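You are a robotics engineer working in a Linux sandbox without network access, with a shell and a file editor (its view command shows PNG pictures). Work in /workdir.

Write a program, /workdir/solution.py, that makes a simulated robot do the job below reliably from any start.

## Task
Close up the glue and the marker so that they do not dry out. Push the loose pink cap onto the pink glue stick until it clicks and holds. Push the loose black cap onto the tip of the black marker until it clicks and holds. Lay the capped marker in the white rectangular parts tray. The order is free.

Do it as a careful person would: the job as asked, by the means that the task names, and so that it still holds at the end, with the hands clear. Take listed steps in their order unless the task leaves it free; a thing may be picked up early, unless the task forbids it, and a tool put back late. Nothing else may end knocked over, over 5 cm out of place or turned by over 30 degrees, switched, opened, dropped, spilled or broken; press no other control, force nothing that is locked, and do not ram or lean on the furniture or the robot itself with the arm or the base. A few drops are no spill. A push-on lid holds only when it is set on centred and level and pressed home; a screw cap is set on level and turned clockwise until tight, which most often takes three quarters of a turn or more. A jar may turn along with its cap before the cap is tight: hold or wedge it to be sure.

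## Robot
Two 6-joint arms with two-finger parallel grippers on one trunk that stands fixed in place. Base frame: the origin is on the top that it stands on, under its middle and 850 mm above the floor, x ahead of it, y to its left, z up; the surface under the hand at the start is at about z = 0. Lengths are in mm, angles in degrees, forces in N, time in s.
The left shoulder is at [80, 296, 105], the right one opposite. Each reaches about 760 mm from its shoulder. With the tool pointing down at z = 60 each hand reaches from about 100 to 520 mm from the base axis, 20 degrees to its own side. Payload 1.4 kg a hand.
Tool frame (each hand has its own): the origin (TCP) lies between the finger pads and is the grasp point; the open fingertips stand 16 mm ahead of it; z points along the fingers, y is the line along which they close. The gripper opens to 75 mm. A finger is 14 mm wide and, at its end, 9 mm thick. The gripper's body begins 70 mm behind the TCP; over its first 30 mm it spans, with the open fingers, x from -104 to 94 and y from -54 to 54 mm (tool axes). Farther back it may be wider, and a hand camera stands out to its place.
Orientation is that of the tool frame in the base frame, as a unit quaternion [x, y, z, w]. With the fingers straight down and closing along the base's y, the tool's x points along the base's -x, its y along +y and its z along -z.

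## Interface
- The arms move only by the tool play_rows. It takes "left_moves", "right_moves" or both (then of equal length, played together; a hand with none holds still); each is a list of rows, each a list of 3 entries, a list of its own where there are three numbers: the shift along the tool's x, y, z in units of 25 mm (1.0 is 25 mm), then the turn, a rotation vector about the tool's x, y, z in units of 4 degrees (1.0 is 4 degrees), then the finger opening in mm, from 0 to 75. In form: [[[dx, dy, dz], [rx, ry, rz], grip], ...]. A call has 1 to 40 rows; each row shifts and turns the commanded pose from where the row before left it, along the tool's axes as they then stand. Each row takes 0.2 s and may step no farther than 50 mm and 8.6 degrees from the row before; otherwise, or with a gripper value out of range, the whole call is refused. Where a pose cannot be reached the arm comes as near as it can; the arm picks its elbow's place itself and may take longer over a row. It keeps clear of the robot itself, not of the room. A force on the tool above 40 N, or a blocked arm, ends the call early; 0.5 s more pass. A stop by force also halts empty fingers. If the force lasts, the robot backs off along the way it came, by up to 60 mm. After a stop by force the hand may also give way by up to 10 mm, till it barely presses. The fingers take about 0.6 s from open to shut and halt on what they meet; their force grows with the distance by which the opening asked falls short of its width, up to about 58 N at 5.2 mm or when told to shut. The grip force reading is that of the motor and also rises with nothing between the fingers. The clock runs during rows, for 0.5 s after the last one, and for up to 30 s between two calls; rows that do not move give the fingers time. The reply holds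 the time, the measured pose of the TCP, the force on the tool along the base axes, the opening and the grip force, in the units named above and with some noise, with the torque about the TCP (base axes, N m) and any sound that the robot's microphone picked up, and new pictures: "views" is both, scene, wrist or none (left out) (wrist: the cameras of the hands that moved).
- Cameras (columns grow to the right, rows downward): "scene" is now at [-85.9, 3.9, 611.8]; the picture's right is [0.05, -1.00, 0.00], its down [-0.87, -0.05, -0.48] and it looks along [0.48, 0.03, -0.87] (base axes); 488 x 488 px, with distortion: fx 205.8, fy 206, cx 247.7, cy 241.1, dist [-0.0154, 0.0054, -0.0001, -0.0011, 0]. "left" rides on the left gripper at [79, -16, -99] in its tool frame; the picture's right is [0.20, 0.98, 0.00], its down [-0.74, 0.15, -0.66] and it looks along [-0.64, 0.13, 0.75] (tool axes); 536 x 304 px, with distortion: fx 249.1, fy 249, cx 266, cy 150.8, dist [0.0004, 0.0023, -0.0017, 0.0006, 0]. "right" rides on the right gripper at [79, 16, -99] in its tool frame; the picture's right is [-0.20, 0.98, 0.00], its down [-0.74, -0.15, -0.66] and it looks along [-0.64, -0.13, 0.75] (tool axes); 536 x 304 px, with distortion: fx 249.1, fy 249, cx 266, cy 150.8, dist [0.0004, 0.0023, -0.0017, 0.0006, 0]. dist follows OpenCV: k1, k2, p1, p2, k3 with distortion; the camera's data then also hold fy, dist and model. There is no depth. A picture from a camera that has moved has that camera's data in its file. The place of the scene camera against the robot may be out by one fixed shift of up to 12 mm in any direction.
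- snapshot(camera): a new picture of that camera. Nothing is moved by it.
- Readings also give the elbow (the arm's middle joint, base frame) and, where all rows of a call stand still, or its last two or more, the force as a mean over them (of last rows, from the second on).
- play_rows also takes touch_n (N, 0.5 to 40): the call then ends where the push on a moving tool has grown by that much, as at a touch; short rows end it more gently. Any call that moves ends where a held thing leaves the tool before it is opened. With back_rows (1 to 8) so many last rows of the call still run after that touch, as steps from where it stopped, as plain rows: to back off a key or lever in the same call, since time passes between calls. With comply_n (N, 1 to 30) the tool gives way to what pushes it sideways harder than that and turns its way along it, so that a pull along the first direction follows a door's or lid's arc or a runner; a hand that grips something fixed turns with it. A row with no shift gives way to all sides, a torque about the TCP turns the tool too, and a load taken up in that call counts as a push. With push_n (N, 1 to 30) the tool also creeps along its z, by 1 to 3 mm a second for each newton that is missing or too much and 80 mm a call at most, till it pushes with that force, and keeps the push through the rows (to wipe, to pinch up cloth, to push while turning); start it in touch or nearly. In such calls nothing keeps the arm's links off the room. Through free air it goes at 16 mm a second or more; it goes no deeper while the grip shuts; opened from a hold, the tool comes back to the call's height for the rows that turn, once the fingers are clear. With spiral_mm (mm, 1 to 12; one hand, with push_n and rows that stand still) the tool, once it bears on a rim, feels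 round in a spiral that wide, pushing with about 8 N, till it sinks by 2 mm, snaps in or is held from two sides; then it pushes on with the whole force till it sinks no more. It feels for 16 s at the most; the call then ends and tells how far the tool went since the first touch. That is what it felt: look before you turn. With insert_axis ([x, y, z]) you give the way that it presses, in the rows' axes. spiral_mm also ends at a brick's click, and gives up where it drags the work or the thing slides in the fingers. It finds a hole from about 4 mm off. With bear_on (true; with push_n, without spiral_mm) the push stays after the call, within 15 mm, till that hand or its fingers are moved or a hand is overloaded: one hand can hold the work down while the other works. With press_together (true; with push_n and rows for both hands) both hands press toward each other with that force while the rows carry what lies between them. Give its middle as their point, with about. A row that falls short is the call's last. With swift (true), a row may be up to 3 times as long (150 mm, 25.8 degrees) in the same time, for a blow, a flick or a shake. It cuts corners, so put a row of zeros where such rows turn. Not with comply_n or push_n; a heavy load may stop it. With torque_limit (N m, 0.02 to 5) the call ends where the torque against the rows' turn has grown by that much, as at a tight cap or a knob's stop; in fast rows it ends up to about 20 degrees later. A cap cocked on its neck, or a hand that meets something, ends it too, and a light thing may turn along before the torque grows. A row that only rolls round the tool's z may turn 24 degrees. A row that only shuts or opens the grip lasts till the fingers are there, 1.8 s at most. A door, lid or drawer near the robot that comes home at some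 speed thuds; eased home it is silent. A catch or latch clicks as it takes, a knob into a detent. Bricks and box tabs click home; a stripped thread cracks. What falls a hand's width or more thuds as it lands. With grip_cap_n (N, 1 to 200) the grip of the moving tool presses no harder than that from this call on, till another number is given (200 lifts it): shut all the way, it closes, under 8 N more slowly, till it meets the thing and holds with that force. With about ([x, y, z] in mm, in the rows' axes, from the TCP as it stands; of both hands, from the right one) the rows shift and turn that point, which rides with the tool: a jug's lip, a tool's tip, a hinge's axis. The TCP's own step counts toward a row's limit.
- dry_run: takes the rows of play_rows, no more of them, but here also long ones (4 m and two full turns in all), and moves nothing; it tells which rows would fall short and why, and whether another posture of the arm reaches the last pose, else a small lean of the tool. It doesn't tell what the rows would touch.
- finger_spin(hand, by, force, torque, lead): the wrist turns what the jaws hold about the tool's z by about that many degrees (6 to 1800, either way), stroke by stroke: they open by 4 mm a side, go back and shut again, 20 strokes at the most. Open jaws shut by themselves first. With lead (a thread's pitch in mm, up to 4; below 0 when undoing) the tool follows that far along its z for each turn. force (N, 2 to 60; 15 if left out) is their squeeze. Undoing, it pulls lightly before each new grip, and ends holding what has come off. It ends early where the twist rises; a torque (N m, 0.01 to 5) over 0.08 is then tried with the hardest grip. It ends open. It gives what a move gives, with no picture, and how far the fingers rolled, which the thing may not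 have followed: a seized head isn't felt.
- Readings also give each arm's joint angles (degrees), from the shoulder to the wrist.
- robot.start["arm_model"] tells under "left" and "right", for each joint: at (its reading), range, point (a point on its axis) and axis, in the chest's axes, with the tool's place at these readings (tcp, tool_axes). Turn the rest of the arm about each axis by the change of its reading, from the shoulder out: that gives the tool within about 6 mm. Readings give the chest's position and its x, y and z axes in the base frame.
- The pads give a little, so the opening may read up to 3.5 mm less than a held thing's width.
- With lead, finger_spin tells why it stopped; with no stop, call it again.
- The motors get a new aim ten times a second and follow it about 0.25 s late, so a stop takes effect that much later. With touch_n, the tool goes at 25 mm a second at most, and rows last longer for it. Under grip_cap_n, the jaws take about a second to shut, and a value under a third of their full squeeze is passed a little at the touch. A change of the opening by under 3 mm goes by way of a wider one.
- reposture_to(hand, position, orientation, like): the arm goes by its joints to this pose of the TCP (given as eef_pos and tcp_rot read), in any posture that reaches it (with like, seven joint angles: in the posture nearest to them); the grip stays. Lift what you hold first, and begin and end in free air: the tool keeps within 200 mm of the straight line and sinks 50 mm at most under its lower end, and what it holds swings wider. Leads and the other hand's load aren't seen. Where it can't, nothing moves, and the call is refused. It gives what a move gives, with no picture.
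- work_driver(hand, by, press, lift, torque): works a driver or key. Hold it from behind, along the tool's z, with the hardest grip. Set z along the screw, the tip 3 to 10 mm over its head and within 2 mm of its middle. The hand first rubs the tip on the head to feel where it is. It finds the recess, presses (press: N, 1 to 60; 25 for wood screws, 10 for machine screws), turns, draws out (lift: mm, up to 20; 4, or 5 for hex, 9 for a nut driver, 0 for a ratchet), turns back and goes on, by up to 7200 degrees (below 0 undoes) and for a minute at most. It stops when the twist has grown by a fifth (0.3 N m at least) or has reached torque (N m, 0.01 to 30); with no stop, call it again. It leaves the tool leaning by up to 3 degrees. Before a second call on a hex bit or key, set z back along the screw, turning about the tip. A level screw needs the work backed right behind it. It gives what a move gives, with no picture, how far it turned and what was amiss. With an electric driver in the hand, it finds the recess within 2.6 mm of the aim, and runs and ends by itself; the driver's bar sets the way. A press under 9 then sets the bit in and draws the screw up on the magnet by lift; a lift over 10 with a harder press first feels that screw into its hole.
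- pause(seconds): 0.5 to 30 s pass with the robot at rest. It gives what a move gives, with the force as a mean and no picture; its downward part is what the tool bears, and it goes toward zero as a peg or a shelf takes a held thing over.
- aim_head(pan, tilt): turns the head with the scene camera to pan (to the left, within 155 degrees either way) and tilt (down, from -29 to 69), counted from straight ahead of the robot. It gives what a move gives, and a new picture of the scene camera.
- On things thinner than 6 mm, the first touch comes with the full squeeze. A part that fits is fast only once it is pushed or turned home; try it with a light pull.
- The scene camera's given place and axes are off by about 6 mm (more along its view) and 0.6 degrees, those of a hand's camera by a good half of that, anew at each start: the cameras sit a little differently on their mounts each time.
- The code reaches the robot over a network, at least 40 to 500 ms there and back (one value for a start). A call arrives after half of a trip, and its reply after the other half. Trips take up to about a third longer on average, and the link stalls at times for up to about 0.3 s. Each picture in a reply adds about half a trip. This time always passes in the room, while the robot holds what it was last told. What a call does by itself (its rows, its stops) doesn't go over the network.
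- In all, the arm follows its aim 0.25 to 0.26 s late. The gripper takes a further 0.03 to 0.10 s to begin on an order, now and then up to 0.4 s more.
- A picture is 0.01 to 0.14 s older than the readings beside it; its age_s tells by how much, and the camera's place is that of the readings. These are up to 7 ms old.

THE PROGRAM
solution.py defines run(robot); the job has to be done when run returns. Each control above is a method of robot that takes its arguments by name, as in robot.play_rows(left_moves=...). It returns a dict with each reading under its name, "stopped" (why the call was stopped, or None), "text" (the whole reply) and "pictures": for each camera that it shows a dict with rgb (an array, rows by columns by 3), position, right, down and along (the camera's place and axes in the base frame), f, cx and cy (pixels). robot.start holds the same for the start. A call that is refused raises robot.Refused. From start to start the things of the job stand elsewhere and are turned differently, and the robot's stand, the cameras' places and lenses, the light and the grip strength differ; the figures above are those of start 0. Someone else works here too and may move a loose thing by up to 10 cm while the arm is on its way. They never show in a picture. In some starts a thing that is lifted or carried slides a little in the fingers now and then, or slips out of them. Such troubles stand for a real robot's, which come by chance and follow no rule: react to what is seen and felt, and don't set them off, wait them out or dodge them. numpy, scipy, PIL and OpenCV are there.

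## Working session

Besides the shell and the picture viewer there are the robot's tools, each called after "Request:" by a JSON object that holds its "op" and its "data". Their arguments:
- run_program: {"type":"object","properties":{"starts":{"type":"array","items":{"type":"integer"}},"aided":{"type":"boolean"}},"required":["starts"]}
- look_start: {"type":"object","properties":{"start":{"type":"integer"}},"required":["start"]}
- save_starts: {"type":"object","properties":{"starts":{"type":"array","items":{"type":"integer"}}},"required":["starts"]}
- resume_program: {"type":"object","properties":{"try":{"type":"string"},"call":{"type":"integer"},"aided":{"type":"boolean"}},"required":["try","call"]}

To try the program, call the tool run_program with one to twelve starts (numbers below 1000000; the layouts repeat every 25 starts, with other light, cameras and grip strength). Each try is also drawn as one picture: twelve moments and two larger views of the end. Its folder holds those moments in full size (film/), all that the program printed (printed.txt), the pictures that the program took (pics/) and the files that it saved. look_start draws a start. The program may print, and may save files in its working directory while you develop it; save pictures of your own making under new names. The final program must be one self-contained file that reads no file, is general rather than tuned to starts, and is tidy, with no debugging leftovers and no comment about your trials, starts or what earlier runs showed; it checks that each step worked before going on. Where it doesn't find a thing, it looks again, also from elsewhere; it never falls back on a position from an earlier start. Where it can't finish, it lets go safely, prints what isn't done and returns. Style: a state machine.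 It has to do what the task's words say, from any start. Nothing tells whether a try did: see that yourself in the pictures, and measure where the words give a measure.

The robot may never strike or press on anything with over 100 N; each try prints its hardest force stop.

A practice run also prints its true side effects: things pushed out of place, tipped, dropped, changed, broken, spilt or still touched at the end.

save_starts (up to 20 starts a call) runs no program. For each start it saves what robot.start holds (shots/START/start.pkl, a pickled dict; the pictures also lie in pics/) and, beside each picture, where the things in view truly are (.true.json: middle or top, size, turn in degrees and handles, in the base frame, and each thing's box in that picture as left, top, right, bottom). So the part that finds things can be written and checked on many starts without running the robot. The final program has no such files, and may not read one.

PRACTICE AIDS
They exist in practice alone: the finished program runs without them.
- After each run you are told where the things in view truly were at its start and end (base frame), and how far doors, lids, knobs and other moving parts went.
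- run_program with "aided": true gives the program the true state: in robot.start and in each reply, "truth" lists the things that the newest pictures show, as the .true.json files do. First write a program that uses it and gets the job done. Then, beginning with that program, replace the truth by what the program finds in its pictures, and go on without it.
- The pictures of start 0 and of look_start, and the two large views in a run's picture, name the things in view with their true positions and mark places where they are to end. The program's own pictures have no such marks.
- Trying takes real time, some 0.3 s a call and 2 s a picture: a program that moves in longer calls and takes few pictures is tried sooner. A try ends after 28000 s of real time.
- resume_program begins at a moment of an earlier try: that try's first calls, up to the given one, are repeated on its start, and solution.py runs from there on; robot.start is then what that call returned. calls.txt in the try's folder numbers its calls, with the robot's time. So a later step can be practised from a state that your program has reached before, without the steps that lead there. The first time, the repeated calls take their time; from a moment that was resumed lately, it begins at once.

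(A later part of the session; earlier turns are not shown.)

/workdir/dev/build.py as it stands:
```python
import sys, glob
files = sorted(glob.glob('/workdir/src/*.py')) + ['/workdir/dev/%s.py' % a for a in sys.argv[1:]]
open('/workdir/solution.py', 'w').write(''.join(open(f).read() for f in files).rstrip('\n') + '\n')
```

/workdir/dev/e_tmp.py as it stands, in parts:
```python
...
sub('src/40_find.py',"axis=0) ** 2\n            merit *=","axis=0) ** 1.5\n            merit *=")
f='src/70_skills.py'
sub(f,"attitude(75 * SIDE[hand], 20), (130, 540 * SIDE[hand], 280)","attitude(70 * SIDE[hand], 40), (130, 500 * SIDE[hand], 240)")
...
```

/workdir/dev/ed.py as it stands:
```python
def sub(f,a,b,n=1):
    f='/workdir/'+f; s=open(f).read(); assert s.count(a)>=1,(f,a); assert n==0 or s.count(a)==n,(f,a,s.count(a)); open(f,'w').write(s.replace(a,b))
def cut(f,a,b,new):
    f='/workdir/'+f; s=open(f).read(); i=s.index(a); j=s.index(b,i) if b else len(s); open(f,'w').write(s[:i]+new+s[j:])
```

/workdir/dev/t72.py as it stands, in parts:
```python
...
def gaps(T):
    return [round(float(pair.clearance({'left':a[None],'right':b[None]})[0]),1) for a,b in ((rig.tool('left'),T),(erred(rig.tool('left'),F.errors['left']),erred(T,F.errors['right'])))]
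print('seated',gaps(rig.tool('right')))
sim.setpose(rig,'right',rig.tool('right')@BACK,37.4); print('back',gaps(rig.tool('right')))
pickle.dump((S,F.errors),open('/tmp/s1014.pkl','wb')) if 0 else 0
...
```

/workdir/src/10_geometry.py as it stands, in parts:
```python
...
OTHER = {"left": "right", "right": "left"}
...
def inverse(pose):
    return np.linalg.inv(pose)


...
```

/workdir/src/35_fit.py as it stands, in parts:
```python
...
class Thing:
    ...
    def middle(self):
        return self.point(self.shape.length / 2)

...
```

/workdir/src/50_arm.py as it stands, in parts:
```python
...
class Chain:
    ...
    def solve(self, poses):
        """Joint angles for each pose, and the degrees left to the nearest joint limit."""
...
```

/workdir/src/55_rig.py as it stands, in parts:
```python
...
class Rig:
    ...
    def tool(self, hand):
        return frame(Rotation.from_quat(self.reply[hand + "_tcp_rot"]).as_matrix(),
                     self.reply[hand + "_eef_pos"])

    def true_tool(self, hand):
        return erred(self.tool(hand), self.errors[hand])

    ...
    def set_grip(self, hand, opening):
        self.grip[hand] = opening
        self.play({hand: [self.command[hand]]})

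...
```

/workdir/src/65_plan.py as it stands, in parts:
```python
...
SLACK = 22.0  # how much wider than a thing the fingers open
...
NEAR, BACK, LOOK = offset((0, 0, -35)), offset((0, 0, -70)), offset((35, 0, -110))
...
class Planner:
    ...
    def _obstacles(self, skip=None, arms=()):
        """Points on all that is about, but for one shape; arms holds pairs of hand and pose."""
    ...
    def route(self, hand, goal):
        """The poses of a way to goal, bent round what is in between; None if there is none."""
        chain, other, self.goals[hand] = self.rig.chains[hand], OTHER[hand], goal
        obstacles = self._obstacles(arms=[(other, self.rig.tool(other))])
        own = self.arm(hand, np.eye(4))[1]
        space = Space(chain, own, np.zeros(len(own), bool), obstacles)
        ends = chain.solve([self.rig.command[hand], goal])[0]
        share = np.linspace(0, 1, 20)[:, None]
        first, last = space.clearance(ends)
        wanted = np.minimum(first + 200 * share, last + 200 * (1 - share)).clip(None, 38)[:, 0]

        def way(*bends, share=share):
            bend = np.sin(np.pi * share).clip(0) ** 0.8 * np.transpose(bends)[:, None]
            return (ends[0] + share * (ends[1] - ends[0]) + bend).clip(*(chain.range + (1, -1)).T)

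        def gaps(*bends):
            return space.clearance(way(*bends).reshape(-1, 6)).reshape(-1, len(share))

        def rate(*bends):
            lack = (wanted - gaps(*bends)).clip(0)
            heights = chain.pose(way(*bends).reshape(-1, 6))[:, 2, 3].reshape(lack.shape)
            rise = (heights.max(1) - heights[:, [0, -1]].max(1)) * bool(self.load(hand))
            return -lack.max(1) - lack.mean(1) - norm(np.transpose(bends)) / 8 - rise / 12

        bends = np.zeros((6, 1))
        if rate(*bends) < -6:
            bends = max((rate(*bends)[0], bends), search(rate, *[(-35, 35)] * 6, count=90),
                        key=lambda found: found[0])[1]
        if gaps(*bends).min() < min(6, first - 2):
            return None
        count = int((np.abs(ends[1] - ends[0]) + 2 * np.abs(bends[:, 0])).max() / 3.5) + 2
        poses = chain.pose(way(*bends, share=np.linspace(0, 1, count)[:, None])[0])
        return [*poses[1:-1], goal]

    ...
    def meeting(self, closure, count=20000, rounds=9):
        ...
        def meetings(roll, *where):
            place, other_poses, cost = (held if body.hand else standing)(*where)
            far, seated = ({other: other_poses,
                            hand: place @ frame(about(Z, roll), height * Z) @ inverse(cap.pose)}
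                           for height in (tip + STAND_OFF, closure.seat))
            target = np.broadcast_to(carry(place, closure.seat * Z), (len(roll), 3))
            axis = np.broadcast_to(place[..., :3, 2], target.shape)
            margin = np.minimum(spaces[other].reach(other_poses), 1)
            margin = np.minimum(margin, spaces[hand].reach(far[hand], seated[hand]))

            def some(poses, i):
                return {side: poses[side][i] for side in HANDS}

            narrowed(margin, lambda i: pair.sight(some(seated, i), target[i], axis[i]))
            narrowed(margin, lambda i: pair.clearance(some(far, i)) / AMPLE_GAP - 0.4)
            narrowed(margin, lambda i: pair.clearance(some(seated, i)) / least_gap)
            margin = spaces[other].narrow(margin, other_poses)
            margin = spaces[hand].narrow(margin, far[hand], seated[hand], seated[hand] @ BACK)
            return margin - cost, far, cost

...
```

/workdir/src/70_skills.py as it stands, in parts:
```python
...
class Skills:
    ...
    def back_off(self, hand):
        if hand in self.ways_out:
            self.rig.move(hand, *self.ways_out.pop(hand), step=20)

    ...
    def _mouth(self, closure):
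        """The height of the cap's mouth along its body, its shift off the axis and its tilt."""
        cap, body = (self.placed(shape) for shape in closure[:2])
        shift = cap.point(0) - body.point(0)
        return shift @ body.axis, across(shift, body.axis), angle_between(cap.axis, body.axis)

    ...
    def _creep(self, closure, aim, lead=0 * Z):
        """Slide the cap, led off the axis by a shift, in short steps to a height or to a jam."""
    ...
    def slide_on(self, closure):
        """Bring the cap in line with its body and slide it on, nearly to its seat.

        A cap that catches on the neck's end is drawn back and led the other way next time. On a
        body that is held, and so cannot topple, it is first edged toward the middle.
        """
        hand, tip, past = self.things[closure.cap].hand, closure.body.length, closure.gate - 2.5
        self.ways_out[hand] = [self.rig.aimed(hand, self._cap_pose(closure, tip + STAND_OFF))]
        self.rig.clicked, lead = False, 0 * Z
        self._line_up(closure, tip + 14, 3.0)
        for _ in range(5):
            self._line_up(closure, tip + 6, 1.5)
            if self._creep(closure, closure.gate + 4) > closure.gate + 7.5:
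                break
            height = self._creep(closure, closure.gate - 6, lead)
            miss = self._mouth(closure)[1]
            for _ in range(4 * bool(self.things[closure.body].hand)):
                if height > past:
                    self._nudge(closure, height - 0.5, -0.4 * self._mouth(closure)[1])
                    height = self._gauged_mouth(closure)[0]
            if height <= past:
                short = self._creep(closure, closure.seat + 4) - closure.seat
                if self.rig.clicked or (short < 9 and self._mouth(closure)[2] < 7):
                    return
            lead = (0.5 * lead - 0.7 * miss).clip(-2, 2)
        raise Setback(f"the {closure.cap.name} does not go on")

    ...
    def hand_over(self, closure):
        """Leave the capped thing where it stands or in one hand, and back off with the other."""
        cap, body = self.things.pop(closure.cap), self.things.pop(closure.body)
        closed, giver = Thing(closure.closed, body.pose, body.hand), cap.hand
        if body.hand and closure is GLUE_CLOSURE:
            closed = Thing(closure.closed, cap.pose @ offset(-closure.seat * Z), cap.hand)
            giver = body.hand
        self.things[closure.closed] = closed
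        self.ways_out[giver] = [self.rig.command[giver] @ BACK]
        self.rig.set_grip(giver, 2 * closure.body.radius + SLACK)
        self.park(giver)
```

```bash
cd /workdir/dev; cat > /tmp/e.py <<'E'
from ed import *
S='src/70_skills.py'; P='src/65_plan.py'
sub(S,'''"""Leave the capped thing where it stands or in one hand, and back off with the other."""''','''"""Leave the capped thing where it stands or in one hand, and draw the hands apart."""''')
sub(S,'''        self.ways_out[giver] = [self.rig.command[giver] @ BACK]
        self.rig.set_grip(giver, 2 * closure.body.radius + SLACK)
''','''        self.rig.set_grip(giver, 2 * closure.body.radius + SLACK)
        self.back_off(cap.hand)
''')
sub(S,'''        A cap that catches on the neck's end is drawn back and led the other way next time. On a
        body that is held, and so cannot topple, it is first edged toward the middle.
''','''        A cap that catches on the neck's end is drawn back, and led a little against its drift next
        time. On a body that is held, and so cannot topple, it is first edged toward the middle.
''')
sub(S,'self.rig.clicked, lead = False, 0 * Z','self.rig.clicked, drifts = False, [0 * Z, 0 * Z]')
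sub(S,'''            height = self._creep(closure, closure.gate - 6, lead)
            miss = self._mouth(closure)[1]
''','''            lead = -np.mean(drifts, axis=0)
            height = self._creep(closure, closure.gate - 6, lead)
            drifts.append(self._mouth(closure)[1] - lead)
''')
sub(S,'''            lead = (0.5 * lead - 0.7 * miss).clip(-2, 2)
''','')
sub(P,'far[hand], seated[hand], seated[hand] @ BACK)','far[hand], seated[hand])')
sub(P,'''        chain, other, self.goals[hand] = self.rig.chains[hand], OTHER[hand], goal
        obstacles = self._obstacles(arms=[(other, self.rig.tool(other))])
''','''        rig, chain, other, self.goals[hand] = self.rig, self.rig.chains[hand], OTHER[hand], goal
        as_seen = rig.tool(hand) @ inverse(rig.true_tool(hand)) @ rig.true_tool(other)
        obstacles = self._obstacles(arms=[(other, rig.tool(other)), (other, as_seen)])
''')
sub(P,'''        ends = chain.solve([self.rig.command[hand], goal])[0]
        share = np.linspace(0, 1, 20)[:, None]
''','''        ends = chain.solve([rig.command[hand], goal])[0]
        share = np.sin(np.linspace(0, np.pi / 2, 26))[:, None] ** 2
''')
sub(P,'''.clip(None, 38)[:, 0]
''','''.clip(None, 38)[:, 0]
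        least = min(6, first - 2)
''')
sub(P,'''            lack = (wanted - gaps(*bends)).clip(0)
''','''            room = gaps(*bends)
            lack = (wanted - room).clip(0) + 10 * (room < least)
''')
sub(P,'if gaps(*bends).min() < min(6, first - 2):','if gaps(*bends).min() < least:')
E
PYTHONPATH=.:$PYTHONPATH python /tmp/e.py; cd ..; python dev/build.py; python dev/lint.py | grep -v "unused def"; cd dev
sed -e "s/^sim.setpose(rig,'right',rig.tool('right')@BACK,37.4)/sim.setpose(rig,'right',shifted(rig.tool('right'),68*(rig.true_tool('left')@F.things[1].pose)[:3,2]),37.4)/" t72.py > t72b.py; time python t72b.py | tail -11 | cut -c1-200; time python t72.py | tail -8 | cut -c1-200
```

```text
long []
seated [12.2, 7.8]
back [29.0, 26.8]
after stop [45.0, 41.2]
47 [[37.8, 36.7], [41.4, 41.7], [44.6, 45.0], [45.0, 45.0], [45.0, 45.0], [45.0, 45.0], [45.0, 45.0], [45.0, 45.0], [45.0, 45.0], [45.0, 45.0], [45.0, 45.0], [45.0, 45.0], [45.0, 45.0], [45.0, 45.0]]
[array([174.,  86., 129.]), array([159.,  88., 142.]), array([149.,  86., 154.]), array([142.,  81., 166.]), array([139.,  74., 177.]), array([137.,  65., 188.])]
46 [[38.1, 36.1], [41.6, 39.5], [42.6, 41.7], [43.1, 42.6], [43.6, 42.1], [42.5, 42.0], [41.2, 41.2], [40.7, 39.5], [41.3, 38.7], [43.1, 39.3], [45.0, 41.5], [45.0, 45.0], [45.0, 45.0], [45.0, 45.0]]
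[array([179.,  78., 121.]), array([170.,  70., 121.]), array([165.,  59., 122.]), array([164.,  47., 124.]), array([164.,  34., 126.]), array([166.,  20., 129.])]
47 [[32.6, 34.3], [35.2, 39.0], [38.6, 43.8], [43.1, 45.0], [45.0, 45.0], [45.0, 45.0], [45.0, 45.0], [45.0, 45.0], [45.0, 45.0], [45.0, 45.0], [45.0, 43.6], [45.0, 40.4], [44.0, 39.0], [44.4, 39.6]]
[array([176.,  92., 139.]), array([164., 103., 168.]), array([157., 108., 194.]), array([154., 108., 220.]), array([154., 106., 244.]), array([157., 100., 266.])]
47 [[35.4, 35.7], [38.3, 39.2], [39.3, 41.1], [39.7, 42.2], [39.7, 42.3], [39.8, 42.9], [40.8, 44.2], [42.6, 45.0], [45.0, 45.0], [45.0, 45.0], [44.8, 44.9], [43.3, 45.0], [43.2, 45.0], [42.4, 45.0]]
[array([176.,  86., 135.]), array([164.,  87., 155.]), array([158.,  83., 173.]), array([154.,  75., 190.]), array([154.,  65., 205.]), array([156.,  53., 218.])]
44 [[18.0, 16.1], [23.1, 21.9], [27.4, 24.9], [31.7, 28.3], [36.5, 32.4], [41.8, 37.4], [45.0, 42.7], [45.0, 45.0], [45.0, 45.0], [45.0, 45.0], [45.0, 45.0], [45.0, 45.0], [45.0, 45.0], [45.0, 45.0]]
[array([198.,  48., 135.]), array([188.,  34., 132.]), array([181.,  18., 131.]), array([178.,  -0., 132.]), array([176., -20., 134.]), array([175., -40., 138.])]
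45 [[18.1, 13.8], [22.7, 19.9], [26.6, 25.3], [31.0, 30.1], [35.5, 34.6], [40.7, 40.0], [45.0, 45.0], [45.0, 45.0], [45.0, 45.0], [45.0, 45.0], [45.0, 45.0], [45.0, 45.0], [45.0, 45.0], [45.0, 45.0]]
[array([193.,  56., 146.]), array([173.,  54., 159.]), array([159.,  46., 171.]), array([148.,  36., 183.]), array([140.,  23., 194.]), array([134.,   8., 204.])]
46 [[16.5, 14.9], [21.2, 20.7], [25.4, 25.2], [29.2, 29.0], [32.9, 31.8], [36.1, 34.2], [38.8, 35.9], [41.2, 37.9], [43.8, 39.9], [45.0, 41.7], [45.0, 43.7], [45.0, 45.0], [45.0, 45.0], [45.0, 45.0]]
[array([195.,  54., 140.]), array([179.,  52., 143.]), array([169.,  47., 147.]), array([161.,  40., 151.]), array([155.,  32., 155.]), array([152.,  24., 159.])]
45 [[16.9, 15.7], [22.8, 20.8], [27.6, 24.6], [31.2, 29.0], [34.4, 33.8], [38.0, 38.5], [41.5, 42.8], [45.0, 45.0], [45.0, 45.0], [45.0, 45.0], [45.0, 45.0], [45.0, 45.0], [45.0, 45.0], [45.0, 45.0]]
[array([193.,  62., 143.]), array([173.,  70., 153.]), array([159.,  73., 165.]), array([149.,  73., 176.]), array([141.,  70., 188.]), array([137.,  66., 199.])]
real	0m25.834s
user	0m25.357s
sys	0m0.669s

real	0m30.650s
user	0m30.233s
sys	0m0.599s
```

```bash
cd /workdir/dev; ls | grep -v '^t[0-9]' | tr '\n' ' '; echo; cat drop.py; (timeout 400 python fuzz.py 71 200 2>&1 | tail -5) ; grep -l "capped glue" ../runs/0*/trace.txt | while read f; do grep -q "'pink cap', 'glue stick'.*" $f && grep -q "plan.*glue stick" $f && echo $f; done | tail
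```

```text
a2.py base.py bench.pkl bench.py build.py cam.py dbg.py dims.py drop.py e1.py e2.py e3.py e4.py e5.py e6.py e7.py e8.py e9.py e_tmp.py ed.py ends.py fb.py fing.py fing2.py fuzz.py kin.py lg.py lint.py mkdrop.py mkres.py mont.py res.py rf.py rp.py sim.py tools.py tr.py zf.py 

EV = {(388.7, 219.2, 130.5): 'n', (388.0, 219.7, 138.9): 's', (389.3, 219.2, 132.2): 't', (388.7, 219.3, 132.6): 'p', (388.1, 219.6, 139.9): 'b', (397.2, 297.5, 149.1): 'c'}
DROPS = []
_jinit = Job.__init__
def _jnew(self, robot):
    _jinit(self, robot); DROPS.extend(EV.get(tuple(robot.start['left_eef_pos']), '')); print('events', DROPS)
Job.__init__ = _jnew
def _drop(S, hand, goal):
    S.travel(hand, between(S.rig.command[hand], goal, 0.7))
    print('forced drop', S.rig.tool(hand)[:3, 3].round())
    S.rig.set_grip(hand, 60); S.check_load(hand)
Y0 = []
_pick = Skills.pick
def _pk(self, shape, hand, pose):
    Y0.append(self.things[shape].middle[1]); return _pick(self, shape, hand, pose)
Skills.pick = _pk
def _put(S, hand, over, pose):
    S.park(OTHER[hand]); S.travel(hand, over); S.rig.move(hand, pose @ NEAR, pose, step=15); S.ways_out[hand] = [pose @ NEAR, over]
    print('forced put', S.rig.tool(hand)[:3, 3].round()); S.rig.set_grip(hand, 30); S.check_load(hand)
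_meet = Skills.meet
def _dropping(self, closure, poses):
    for key, shape in (('b', MARKER_CAP), ('p', GLUE_CAP), ('m', MARKER)):
        if key in DROPS and shape in closure[:2]:
            DROPS.remove(key); hand = self.things[shape].hand; _drop(self, hand, poses[hand])
    if 'n' in DROPS and closure is MARKER_CLOSURE:
        DROPS.remove('n'); y = Y0[0] + 168
        _put(self, 'left', frame(attitude(0, 3, 0), (420, y - 60, 130)), frame(about(X, 20) @ attitude(0, 3), (430, y, 30)))
    return _meet(self, closure, poses)
Skills.meet = _dropping
_lay = Skills.lay_in_tray
def _laydrop(self, hand, pose):
    if 'c' in DROPS:
        DROPS.remove('c'); _drop(self, hand, pose @ LOOK)
    if 's' in DROPS:
        DROPS.remove('s'); p = self.things[GLUE].point(0) + 55 * heading(40) + 30 * heading(130)
        _put(self, hand, frame(attitude(40, 3), p + 150 * Z), frame(attitude(40, 3), p + 42 * Z))
    return _lay(self, hand, pose)
Skills.lay_in_tray = _laydrop
_choose = Job.choose
def _topple(self):
    if 't' in DROPS:
        DROPS.remove('t'); S = self.skills; foot = self.things[GLUE].point(0); S.rig.grip['right'] = 20
        pose = frame(attitude(0, 10), foot + (-12, -60, 78)); S.travel('right', pose)
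        S.rig.move('right', shifted(pose, 75 * Y), step=8); S.rig.move('right', shifted(pose, (0, 60, 70))); print('forced topple')
        return State.RECOVER
    return _choose(self)
Job.choose = _topple
LIMIT[0] = 1400
(0.1, 'gone', 'notdone', '') 4
(0.2, '', 'notdone', '') 32
(0.2, 'gone', 'notdone', '') 6
(0.3, '', 'notdone', '') 21
(0.3, 'gone', 'notdone', '') 3
```

```bash
cd /workdir/dev; sed -e "s/EV.get(tuple(robot.start\['left_eef_pos'\]), '')/'t'/" drop.py > topple.py; python build.py dbg topple; tail -3 ../solution.py; grep -n "DROPS.extend" ../solution.py
```

```text
    return _choose(self)
Job.choose = _topple
LIMIT[0] = 1400
2265:    _jinit(self, robot); DROPS.extend('t'); print('events', DROPS)
```

Request:
{"op": "run_program", "data": {"starts": [127,131,137,138], "aided": true}}

```text
start 127: the program ran to its end; ended at 1433 s after 238 calls; force stops 0; side effects: glue stick tipped; glue stick was pushed out of place; picture: runs/043_start127/film.png
truly, at the start (base frame, mm): glue stick middle [291.0, 39.0, 44.0], turned 74.0 degrees; marker middle [290.0, 129.0, 8.0], turned 0.0 degrees; piece tray top [497.0, 194.0, 4.0], turned -6.0 degrees; marker cap middle [320.0, 191.0, 18.0], turned -90.0 degrees; coffee spoon middle [445.0, 343.0, 93.0], turned -111.0 degrees; suction tool middle [525.0, -358.0, 60.0], turned -152.0 degrees; puzzle tray middle [497.0, 194.0, 6.0], turned -6.0 degrees; cup lid middle [457.0, 390.0, 120.0], turned -100.0 degrees; stepped puzzle piece middle [411.0, -162.0, 3.0], turned -174.0 degrees; lid stopper middle [438.0, 398.0, 132.0], turned to 0.0 degrees (shut 0.0, open 80.0); cup middle [452.0, 382.0, 76.0], turned -100.0 degrees; cup pallet middle [250.0, -355.0, 25.0], turned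 -90.0 degrees; puzzle tile middle [435.0, -109.0, 3.0], turned -84.0 degrees; lid stopper middle [555.0, 379.0, 132.0], turned to 0.0 degrees (shut 0.0, open 80.0); glue cap middle [270.0, -140.0, 19.0], turned -90.0 degrees; coffee spoon middle [596.0, 352.0, 93.0], turned -67.0 degrees
truly, at the end (base frame, mm): glue stick middle [281.0, 156.0, 13.0], turned -174.0 degrees; marker middle [76.0, 271.0, 8.0], turned 146.0 degrees; piece tray top [497.0, 194.0, 4.0], turned -6.0 degrees; cup pallet middle [250.0, -355.0, 25.0], turned -90.0 degrees; marker cap middle [292.0, 31.0, 18.0], turned -116.0 degrees; glue cap middle [270.0, -140.0, 19.0], turned -90.0 degrees; coffee spoon middle [445.0, 343.0, 93.0], turned -111.0 degrees; stepped puzzle piece middle [411.0, -162.0, 3.0], turned -174.0 degrees; lid stopper middle [438.0, 398.0, 132.0], turned to 0.0 degrees (shut 0.0, open 80.0); suction tool middle [525.0, -358.0, 60.0], turned -152.0 degrees; cup lid middle [457.0, 390.0, 120.0], turned -100.0 degrees; puzzle tray middle [497.0, 194.0, 6.0], turned -6.0 degrees; L-shaped puzzle piece middle [399.0, -64.0, 3.0], turned -172.0 degrees; cup middle [452.0, 382.0, 76.0], turned -100.0 degrees; puzzle tile middle [435.0, -109.0, 3.0], turned -84.0 degrees; lid stopper middle [555.0, 379.0, 132.0], turned to 0.0 degrees (shut 0.0, open 80.0)
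truly, parts that move: lid stopper turns from 0 (shut) to 80 (open) degrees: 0 at the start, 0 to 0 on the way, 0 at the end; lid stopper turns from 0 (shut) to 80 (open) degrees: 0 at the start, 0 to 0 on the way, 0 at the end; lid stopper turns from 0 (shut) to 80 (open) degrees: 0 at the start, 0 to 0 on the way, 0 at the end; lid stopper turns from 0 (shut) to 80 (open) degrees: 0 at the start, 0 to 0 on the way, 0 at the end
ker is nowhere to be seen | CHOOSE: the marker is nowhere to be seen | PICK: the marker is not where it was expected | PICK: the marker is not where it was expected | CHOOSE: the marker is nowhere to be seen | CHOOSE: the marker is nowhere to be seen | CHOOSE: the marker is nowhere to be seen | Not done: the black cap is not on the marker. | Not done: the capped marker was not seen to l | end TIME

start 131: the program ran to its end; ended at 820 s after 314 calls; force stops 0; side effects: none; picture: runs/043_start131/film.png
truly, at the start (base frame, mm): glue stick middle [303.0, -30.0, 44.0], turned -14.0 degrees; marker middle [290.0, 129.0, 8.0], turned 0.0 degrees; piece tray top [554.0, 145.0, 4.0], turned -100.0 degrees; coffee spoon middle [445.0, 343.0, 93.0], turned -111.0 degrees; marker cap middle [320.0, 191.0, 18.0], turned -90.0 degrees; suction tool middle [525.0, -358.0, 60.0], turned -152.0 degrees; cup lid middle [457.0, 390.0, 120.0], turned -100.0 degrees; stepped puzzle piece middle [411.0, -162.0, 3.0], turned -174.0 degrees; lid stopper middle [438.0, 398.0, 132.0], turned to 0.0 degrees (shut 0.0, open 80.0); cup middle [452.0, 382.0, 76.0], turned -100.0 degrees; cup pallet middle [250.0, -355.0, 25.0], turned -90.0 degrees; puzzle tray middle [554.0, 145.0, 6.0], turned -100.0 degrees; puzzle tile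 middle [435.0, -109.0, 3.0], turned -84.0 degrees; lid stopper middle [555.0, 379.0, 132.0], turned to 0.0 degrees (shut 0.0, open 80.0); glue cap middle [270.0, -140.0, 19.0], turned -90.0 degrees; coffee spoon middle [596.0, 352.0, 93.0], turned -67.0 degrees
truly, at the end (base frame, mm): glue stick middle [268.0, -58.0, 44.0], turned -50.0 degrees; marker middle [559.0, 126.0, 12.0], turned -161.0 degrees; piece tray top [550.0, 143.0, 4.0], turned -100.0 degrees; cup pallet middle [250.0, -355.0, 25.0], turned -90.0 degrees; lid stopper middle [438.0, 398.0, 132.0], turned to 0.0 degrees (shut 0.0, open 80.0); coffee spoon middle [445.0, 343.0, 93.0], turned -111.0 degrees; cup lid middle [457.0, 390.0, 120.0], turned -100.0 degrees; cup middle [452.0, 382.0, 76.0], turned -100.0 degrees; glue cap middle [268.0, -58.0, 85.0], turned -72.0 degrees; cup lid middle [451.0, 494.0, 120.0], turned 141.0 degrees; stepped puzzle piece middle [411.0, -162.0, 3.0], turned -174.0 degrees; lid stopper middle [460.0, 513.0, 132.0], turned to 0.0 degrees (shut 0.0, open 80.0); suction tool middle [525.0, -358.0, 60.0], turned -152.0 degrees; lid stopper middle [555.0, 379.0, 132.0], turned to 0.0 degrees (shut 0.0, open 80.0); puzzle tile middle [435.0, -109.0, 3.0], turned -84.0 degrees; cup pallet middle [510.0, 444.0, 26.0], turned -90.0 degrees
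truly, parts that move: lid stopper turns from 0 (shut) to 80 (open) degrees: 0 at the start, 0 to 0 on the way, 0 at the end; lid stopper turns from 0 (shut) to 80 (open) degrees: 0 at the start, 0 to 0 on the way, 0 at the end; lid stopper turns from 0 (shut) to 80 (open) degrees: 0 at the start, 0 to 0 on the way, 0 at the end; lid stopper turns from 0 (shut) to 80 (open) degrees: 0 at the start, 0 to 0 on the way, 0 at the end
events ['t'] | forced topple | PICK: the marker is not where it was expected | SLIDE_ON: the hands are in each other's way | MEET: the black cap is not seen from both sid | end DONE t819

start 137: the program ran to its end; ended at 966 s after 379 calls; force stops 0; side effects: glue stick was pushed out of place; picture: runs/043_start137/film.png
truly, at the start (base frame, mm): glue stick middle [315.0, -115.0, 44.0], turned 44.0 degrees; marker middle [290.0, 129.0, 8.0], turned 0.0 degrees; piece tray top [506.0, 93.0, 4.0], turned 123.0 degrees; coffee spoon middle [445.0, 343.0, 93.0], turned -111.0 degrees; marker cap middle [320.0, 191.0, 18.0], turned -90.0 degrees; suction tool middle [525.0, -358.0, 60.0], turned -152.0 degrees; cup lid middle [457.0, 390.0, 120.0], turned -100.0 degrees; lid stopper middle [438.0, 398.0, 132.0], turned to 0.0 degrees (shut 0.0, open 80.0); stepped puzzle piece middle [411.0, -162.0, 3.0], turned -174.0 degrees; cup middle [452.0, 382.0, 76.0], turned -100.0 degrees; cup pallet middle [250.0, -355.0, 25.0], turned -90.0 degrees; puzzle tray middle [506.0, 93.0, 6.0], turned 123.0 degrees; lid stopper middle [555.0, 379.0, 132.0], turned to 0.0 degrees (shut 0.0, open 80.0); puzzle tile middle [435.0, -109.0, 3.0], turned -84.0 degrees; glue cap middle [270.0, -140.0, 19.0], turned -90.0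 degrees; cup lid middle [570.0, 393.0, 120.0], turned -54.0 degrees
truly, at the end (base frame, mm): glue stick middle [297.0, 60.0, 44.0], turned -8.0 degrees; marker middle [506.0, 86.0, 12.0], turned 4.0 degrees; piece tray top [507.0, 93.0, 4.0], turned 123.0 degrees; cup pallet middle [250.0, -355.0, 25.0], turned -90.0 degrees; lid stopper middle [438.0, 398.0, 132.0], turned to 0.0 degrees (shut 0.0, open 80.0); coffee spoon middle [445.0, 343.0, 93.0], turned -111.0 degrees; cup lid middle [457.0, 390.0, 120.0], turned -100.0 degrees; cup middle [452.0, 382.0, 76.0], turned -100.0 degrees; cup lid middle [451.0, 494.0, 120.0], turned 141.0 degrees; glue cap middle [297.0, 60.0, 85.0], turned -94.0 degrees; lid stopper middle [460.0, 513.0, 132.0], turned to 0.0 degrees (shut 0.0, open 80.0); stepped puzzle piece middle [411.0, -162.0, 3.0], turned -174.0 degrees; suction tool middle [525.0, -358.0, 60.0], turned -152.0 degrees; lid stopper middle [555.0, 379.0, 132.0], turned to 0.0 degrees (shut 0.0, open 80.0); cup pallet middle [510.0, 444.0, 26.0], turned -90.0 degrees; cup lid middle [570.0, 393.0, 120.0], turned -54.0 degrees
truly, parts that move: lid stopper turns from 0 (shut) to 80 (open) degrees: 0 at the start, 0 to 0 on the way, 0 at the end; lid stopper turns from 0 (shut) to 80 (open) degrees: 0 at the start, 0 to 0 on the way, 0 at the end; lid stopper turns from 0 (shut) to 80 (open) degrees: 0 at the start, 0 to 0 on the way, 0 at the end; lid stopper turns from 0 (shut) to 80 (open) degrees: 0 at the start, 0 to 0 on the way, 0 at the end
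events ['t'] | forced topple | SLIDE_ON: the hands are in each other's way | SLIDE_ON: the hands are in each other's way | PICK: the pink cap is not where it was expect | RECOVER: a move ended early (stopped in row 1 | RECOVER: the pink cap is not in the right han | end DONE t965

start 138: the program ran to its end; ended at 848 s after 338 calls; force stops 0; side effects: none; picture: runs/043_start138/film.png
truly, at the start (base frame, mm): glue stick middle [283.0, -2.0, 44.0], turned -64.0 degrees; marker middle [290.0, 129.0, 8.0], turned 0.0 degrees; piece tray top [567.0, 112.0, 6.0], turned -13.0 degrees; coffee spoon middle [445.0, 343.0, 93.0], turned -111.0 degrees; marker cap middle [320.0, 191.0, 18.0], turned -90.0 degrees; suction tool middle [525.0, -358.0, 60.0], turned -152.0 degrees; cup lid middle [457.0, 390.0, 120.0], turned -100.0 degrees; lid stopper middle [438.0, 398.0, 132.0], turned to 0.0 degrees (shut 0.0, open 80.0); stepped puzzle piece middle [411.0, -162.0, 3.0], turned -174.0 degrees; cup middle [452.0, 382.0, 76.0], turned -100.0 degrees; cup pallet middle [250.0, -355.0, 25.0], turned -90.0 degrees; lid stopper middle [555.0, 379.0, 132.0], turned to 0.0 degrees (shut 0.0, open 80.0); puzzle tile middle [435.0, -109.0, 3.0], turned -84.0 degrees; glue cap middle [270.0, -140.0, 19.0], turned -90.0 degrees; puzzle tray middle [567.0, 112.0, 8.0], turned -13.0 degrees; coffee spoon middle [596.0, 352.0, 93.0], turned -67.0 degrees
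truly, at the end (base frame, mm): glue stick middle [266.0, -11.0, 44.0], turned 110.0 degrees; marker middle [573.0, 121.0, 14.0], turned 106.0 degrees; piece tray top [566.0, 113.0, 6.0], turned -12.0 degrees; glue cap middle [266.0, -11.0, 85.0], turned -47.0 degrees; cup pallet middle [250.0, -355.0, 25.0], turned -90.0 degrees; stepped puzzle piece middle [411.0, -162.0, 3.0], turned -174.0 degrees; L-shaped puzzle piece middle [408.0, -66.0, 3.0], turned -160.0 degrees; puzzle tile middle [435.0, -109.0, 3.0], turned -84.0 degrees; coffee spoon middle [445.0, 343.0, 93.0], turned -111.0 degrees; lid stopper middle [438.0, 398.0, 132.0], turned to 0.0 degrees (shut 0.0, open 80.0); cup lid middle [457.0, 390.0, 120.0], turned -100.0 degrees; cup middle [452.0, 382.0, 76.0], turned -100.0 degrees; marker cap middle [522.0, 107.0, 12.0], turned -75.0 degrees; suction tool middle [525.0, -358.0, 60.0], turned -152.0 degrees; puzzle tray middle [566.0, 113.0, 8.0], turned -12.0 degrees; puzzle bar middle [588.0, -146.0, 3.0], turned -176.0 degrees
truly, parts that move: lid stopper turns from 0 (shut) to 80 (open) degrees: 0 at the start, 0 to 0 on the way, 0 at the end; lid stopper turns from 0 (shut) to 80 (open) degrees: 0 at the start, 0 to 0 on the way, 0 at the end; lid stopper turns from 0 (shut) to 80 (open) degrees: 0 at the start, 0 to 0 on the way, 0 at the end; lid stopper turns from 0 (shut) to 80 (open) degrees: 0 at the start, 0 to 0 on the way, 0 at the end
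events ['t'] | forced topple | end DONE t825
```

```bash
cd /workdir/dev; python build.py; python tr.py 043 127 | cut -c1-330 | head -40; echo; python tr.py 043 137 | cut -c1-420 | head -40; echo;  python tr.py 043 131 | cut -c1-300 | head -40
```

```text
 | events [t]
PREPARE <s pc1.02(267,-139) bc0.95(321,195) mk0.85(287,132 ax0.0,1.0) gs0.81(288,42)> | forced topple RECOVER <s gs0.50(536,29 ax0.2,1.0)> <s> <s> <s> <l> <r mk0.51(382,305 ax0.4,0.9)> | plan 0.52 mk l s69 | plan 1.0 bc r s30
PICK | !! mk is not where it was expected #6 RECOVER <s> <s> <s> <s> <l mk0.40(429,192 ax-0.2,-1.0)> <r> | plan 0.38 mk l s84 | plan 1.0 bc r s29
PICK | !! mk is not where it was expected #19 RECOVER <s> <s> <s> <s> <l> <r> | !! mk is nowhere to be seen RECOVER <s> <s> <s> <s> <l> <r> | !! mk is nowhere to be seen RECOVER <s> <s> <s> <s> <l> <r mk0.39(396,330 ax-0.5,-0.9)> | plan 0.0 mk l s103 | plan 1.0 bc r s30 | plan -7.39 mk r s103 | plan 1.0 bc l s30 | anyhow 0.29 mk
PICK #28 | plan 0.0 mk l s103 | anyhow 0.71 mk l s127
PICK | !! mk is not where it was expected #35 RECOVER <s> <s> <s> <s> <l> <r>
SET_DOWN | plan 1.0 [279. 49. 31.] tilt 0.0 s29 RECOVER <s bc1.04(292,33)> <s> <s> <s> <l> <r mk0.38(330,94 ax0.5,0.9)>
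EXAMINE | hollow 45 35 1.13 #45 | plan 0.66 mk l s90 | plan 0.68 bc r s30
PICK | !! mk is not where it was expected #52 RECOVER <s> <s> <s> <s> <l> <r> | !! mk is nowhere to be seen RECOVER <s> <s> <s> <s> <l> <r> | !! mk is nowhere to be seen RECOVER <s> <s> <s> <s> <l> <r> | !! mk is nowhere to be seen
GIVE_UP | Not done: bc is not on mk. | Not done: CM was not seen to lie in tr. RECOVER <s> <s> <s> <s> <l> <r> | plan -2.47 gs l s114 | plan 1.0 pc r s27 | plan -3.73 gs r s84 | plan 1.0 pc l s26 | anyhow 0.72 gs l s95 | anyhow 0.8 gs r s-54
PICK #58
SET_DOWN | plan 0.99 [264. 154. 30.] tilt 99.0 s-51 RECOVER <s gs0.58(275,157 ax-0.1,1.0)> <s> <s> <s> <l> <r> | plan 0.99 gs l s94 | plan 1.0 pc r s26
PICK | end TIME

 | events [t]
PREPARE <s bc0.99(324,198) pc0.90(269,-142) gs0.88(312,-115) mk0.77(289,132 ax0.0,1.0)> | forced topple RECOVER <s gs0.52(329,-80 ax0.4,0.9)> <s> | plan 0.93 mk l s94 | plan 1.0 bc r s30
PICK #3 | plan 1.0 bc r s30
PICK #14
MEET | plan 1.0 [([242.,118.,91.]),([163.,78.,169.])] [29,93] #17 SLIDE_ON #26 PRESS | ! 213.8 [snap] #27
LAY | plan 0.95 [501. 109. 27.] | spare 9.5 #30 | plan 0.85 gs l s108 | plan 0.97 pc r s22
PICK #40 | plan 1.0 pc r s27
PICK #44
MEET | plan 0.54 [([223.,-82.,79.]),([152.,-87.,163.])] [29,107] #48 SLIDE_ON | !! the hands are in each others way #74 RECOVER <s CM0.81(510,95 ax-0.0,1.0)>
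MEET | plan 0.41 [([271.,79.,82.]),([179.,71.,141.])] [22,113] #88 SLIDE_ON | !! the hands are in each others way RECOVER <s>
SET_DOWN | plan 1.0 [282. 56. 61.] tilt 10.0 s121 RECOVER <s gs1.02(297,63)>
MEET | plan 1.0 [([190.,95.,144.]),([296.,59.,162.])] [31]
SET_DOWN | plan 1.0 [228. -86. 30.] tilt 1.0 s31 RECOVER <s pc1.10(233,-94)>
EXAMINE | hollow 98 37 0.86 #98 | plan 1.0 pc r s27
PICK | !! pc is not where it was expected #117 RECOVER | ! 782.0 row 1 (right hand): the held thing left the tool; the commanded pose is  | !! a move ended early (row 1 (right hand): the held thing left the tool; the com RECOVER | !! pc is not in the right hand RECOVER <s pc0.97(163,-93)>
EXAMINE | hollow 127 37 0.91 #127 | plan 1.0 pc r s26
PICK #131
MEET | plan 0.99 [([188.,81.,145.]),([295.,60.,160.])] [29] #133 SLIDE_ON #144 PRESS | ! 945.8 [snap] #145 RECOVER <s CG0.99(298,64)> | end DONE t965

 | events [t]
PREPARE <s pc1.04(263,-142) bc1.03(313,191) mk0.86(279,127 ax-0.0,1.0) gs0.76(291,-30)> | forced topple RECOVER <s gs0.54(292,5 ax0.1,1.0)> <s> | plan 0.93 mk l s94 | plan 1.0 bc r s30
PICK | !! mk is not where it was expected #6 RECOVER <s mk0.86(259,193 ax-0.2,1.0)> | plan 0.66 mk l s98 | plan 1.0 bc r s29
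PICK #10 | plan 1.0 bc r s30
PICK #16
MEET | plan 0.81 [([272.,215.,110.]),([174.,174.,147.])] [30,98] #18 SLIDE_ON | !! the hands are in each others way RECOVER <s>
MEET | plan 0.66 [([273.,210.,94.]),([206.,119.,99.])] [26,98] | !! bc is not seen from both sides #40 RECOVER <s>
MEET | plan 0.86 [([298.,132.,82.]),([188.,123.,106.])] [25,98]
SET_DOWN | plan 1.0 [230. 186. 30.] tilt 0.0 s24 RECOVER <s bc1.03(232,156)>
EXAMINE | hollow 50 35 1.11 #50 | plan 1.0 bc r s29
PICK #54
MEET | plan 0.92 [([225.,99.,92.]),([132.,76.,152.])] [29,98] #57 SLIDE_ON #62 PRESS | ! 523.5 [snap] #63
LAY | plan 0.91 [535. 152. 25.] | spare 4.3 #66 | plan 0.99 gs l s97 | plan 1.0 pc r s26
PICK | short 5.6 #73 | plan 1.0 pc r s26
PICK #80
MEET | plan 0.87 [([270.,87.,121.]),([167.,70.,169.])] [28,97] #86 SLIDE_ON #106 PRESS | ! 774.6 [snap] #109
SET_DOWN | plan 1.0 [287. -30. 98.] tilt 1.0 s16 RECOVER <s CG0.99(260,-60) CM0.83(549,129 ax-0.3,0.9)> | end DONE t819
```

View /workdir/runs/043_start127/film.png

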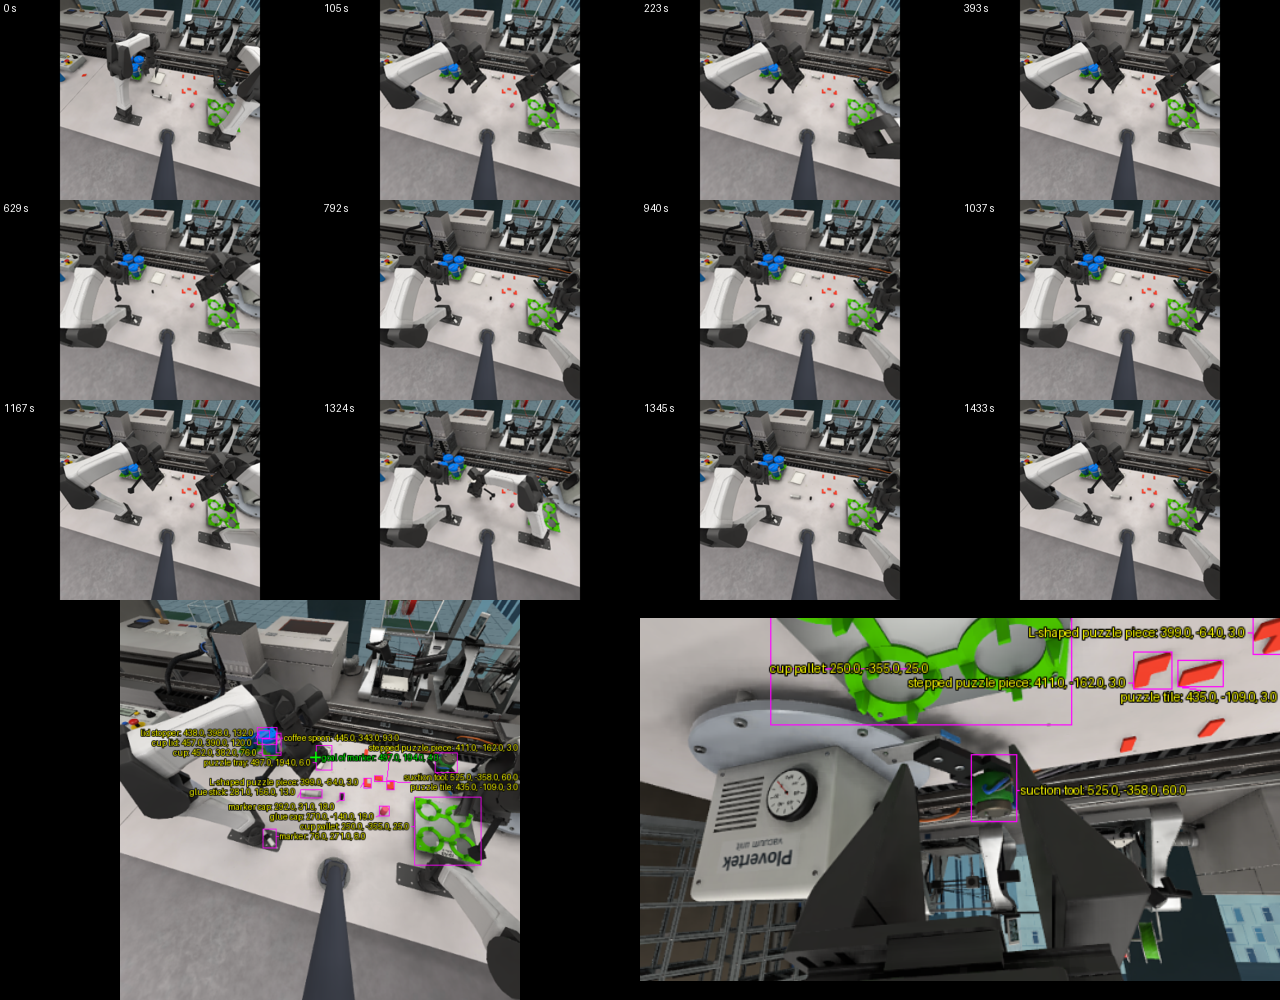

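```bash
cd /workdir; ls; ls src; wc -l src/*.py solution.py; grep -n "homes" src/*.py
```

```text
bak
dev
pics
runs
shots
solution.py
src
start0
00_head.py
10_geometry.py
20_shapes.py
30_vision.py
35_fit.py
40_find.py
50_arm.py
55_rig.py
60_space.py
65_plan.py
70_skills.py
80_job.py
    17 src/00_head.py
   109 src/10_geometry.py
   135 src/20_shapes.py
   215 src/30_vision.py
   230 src/35_fit.py
   124 src/40_find.py
   117 src/50_arm.py
   113 src/55_rig.py
   117 src/60_space.py
   330 src/65_plan.py
   410 src/70_skills.py
   248 src/80_job.py
  2165 solution.py
  4330 total
src/65_plan.py:65:        self.homes = {}  # where the things that have a place of their own are set down
src/65_plan.py:219:        home, leash = (self.homes[shape], 100) if shape in self.homes else ((290, 40, 0), 1200)
src/80_job.py:53:            self.planner.homes[CLOSED_GLUE] = self.things[GLUE].point(0)
```

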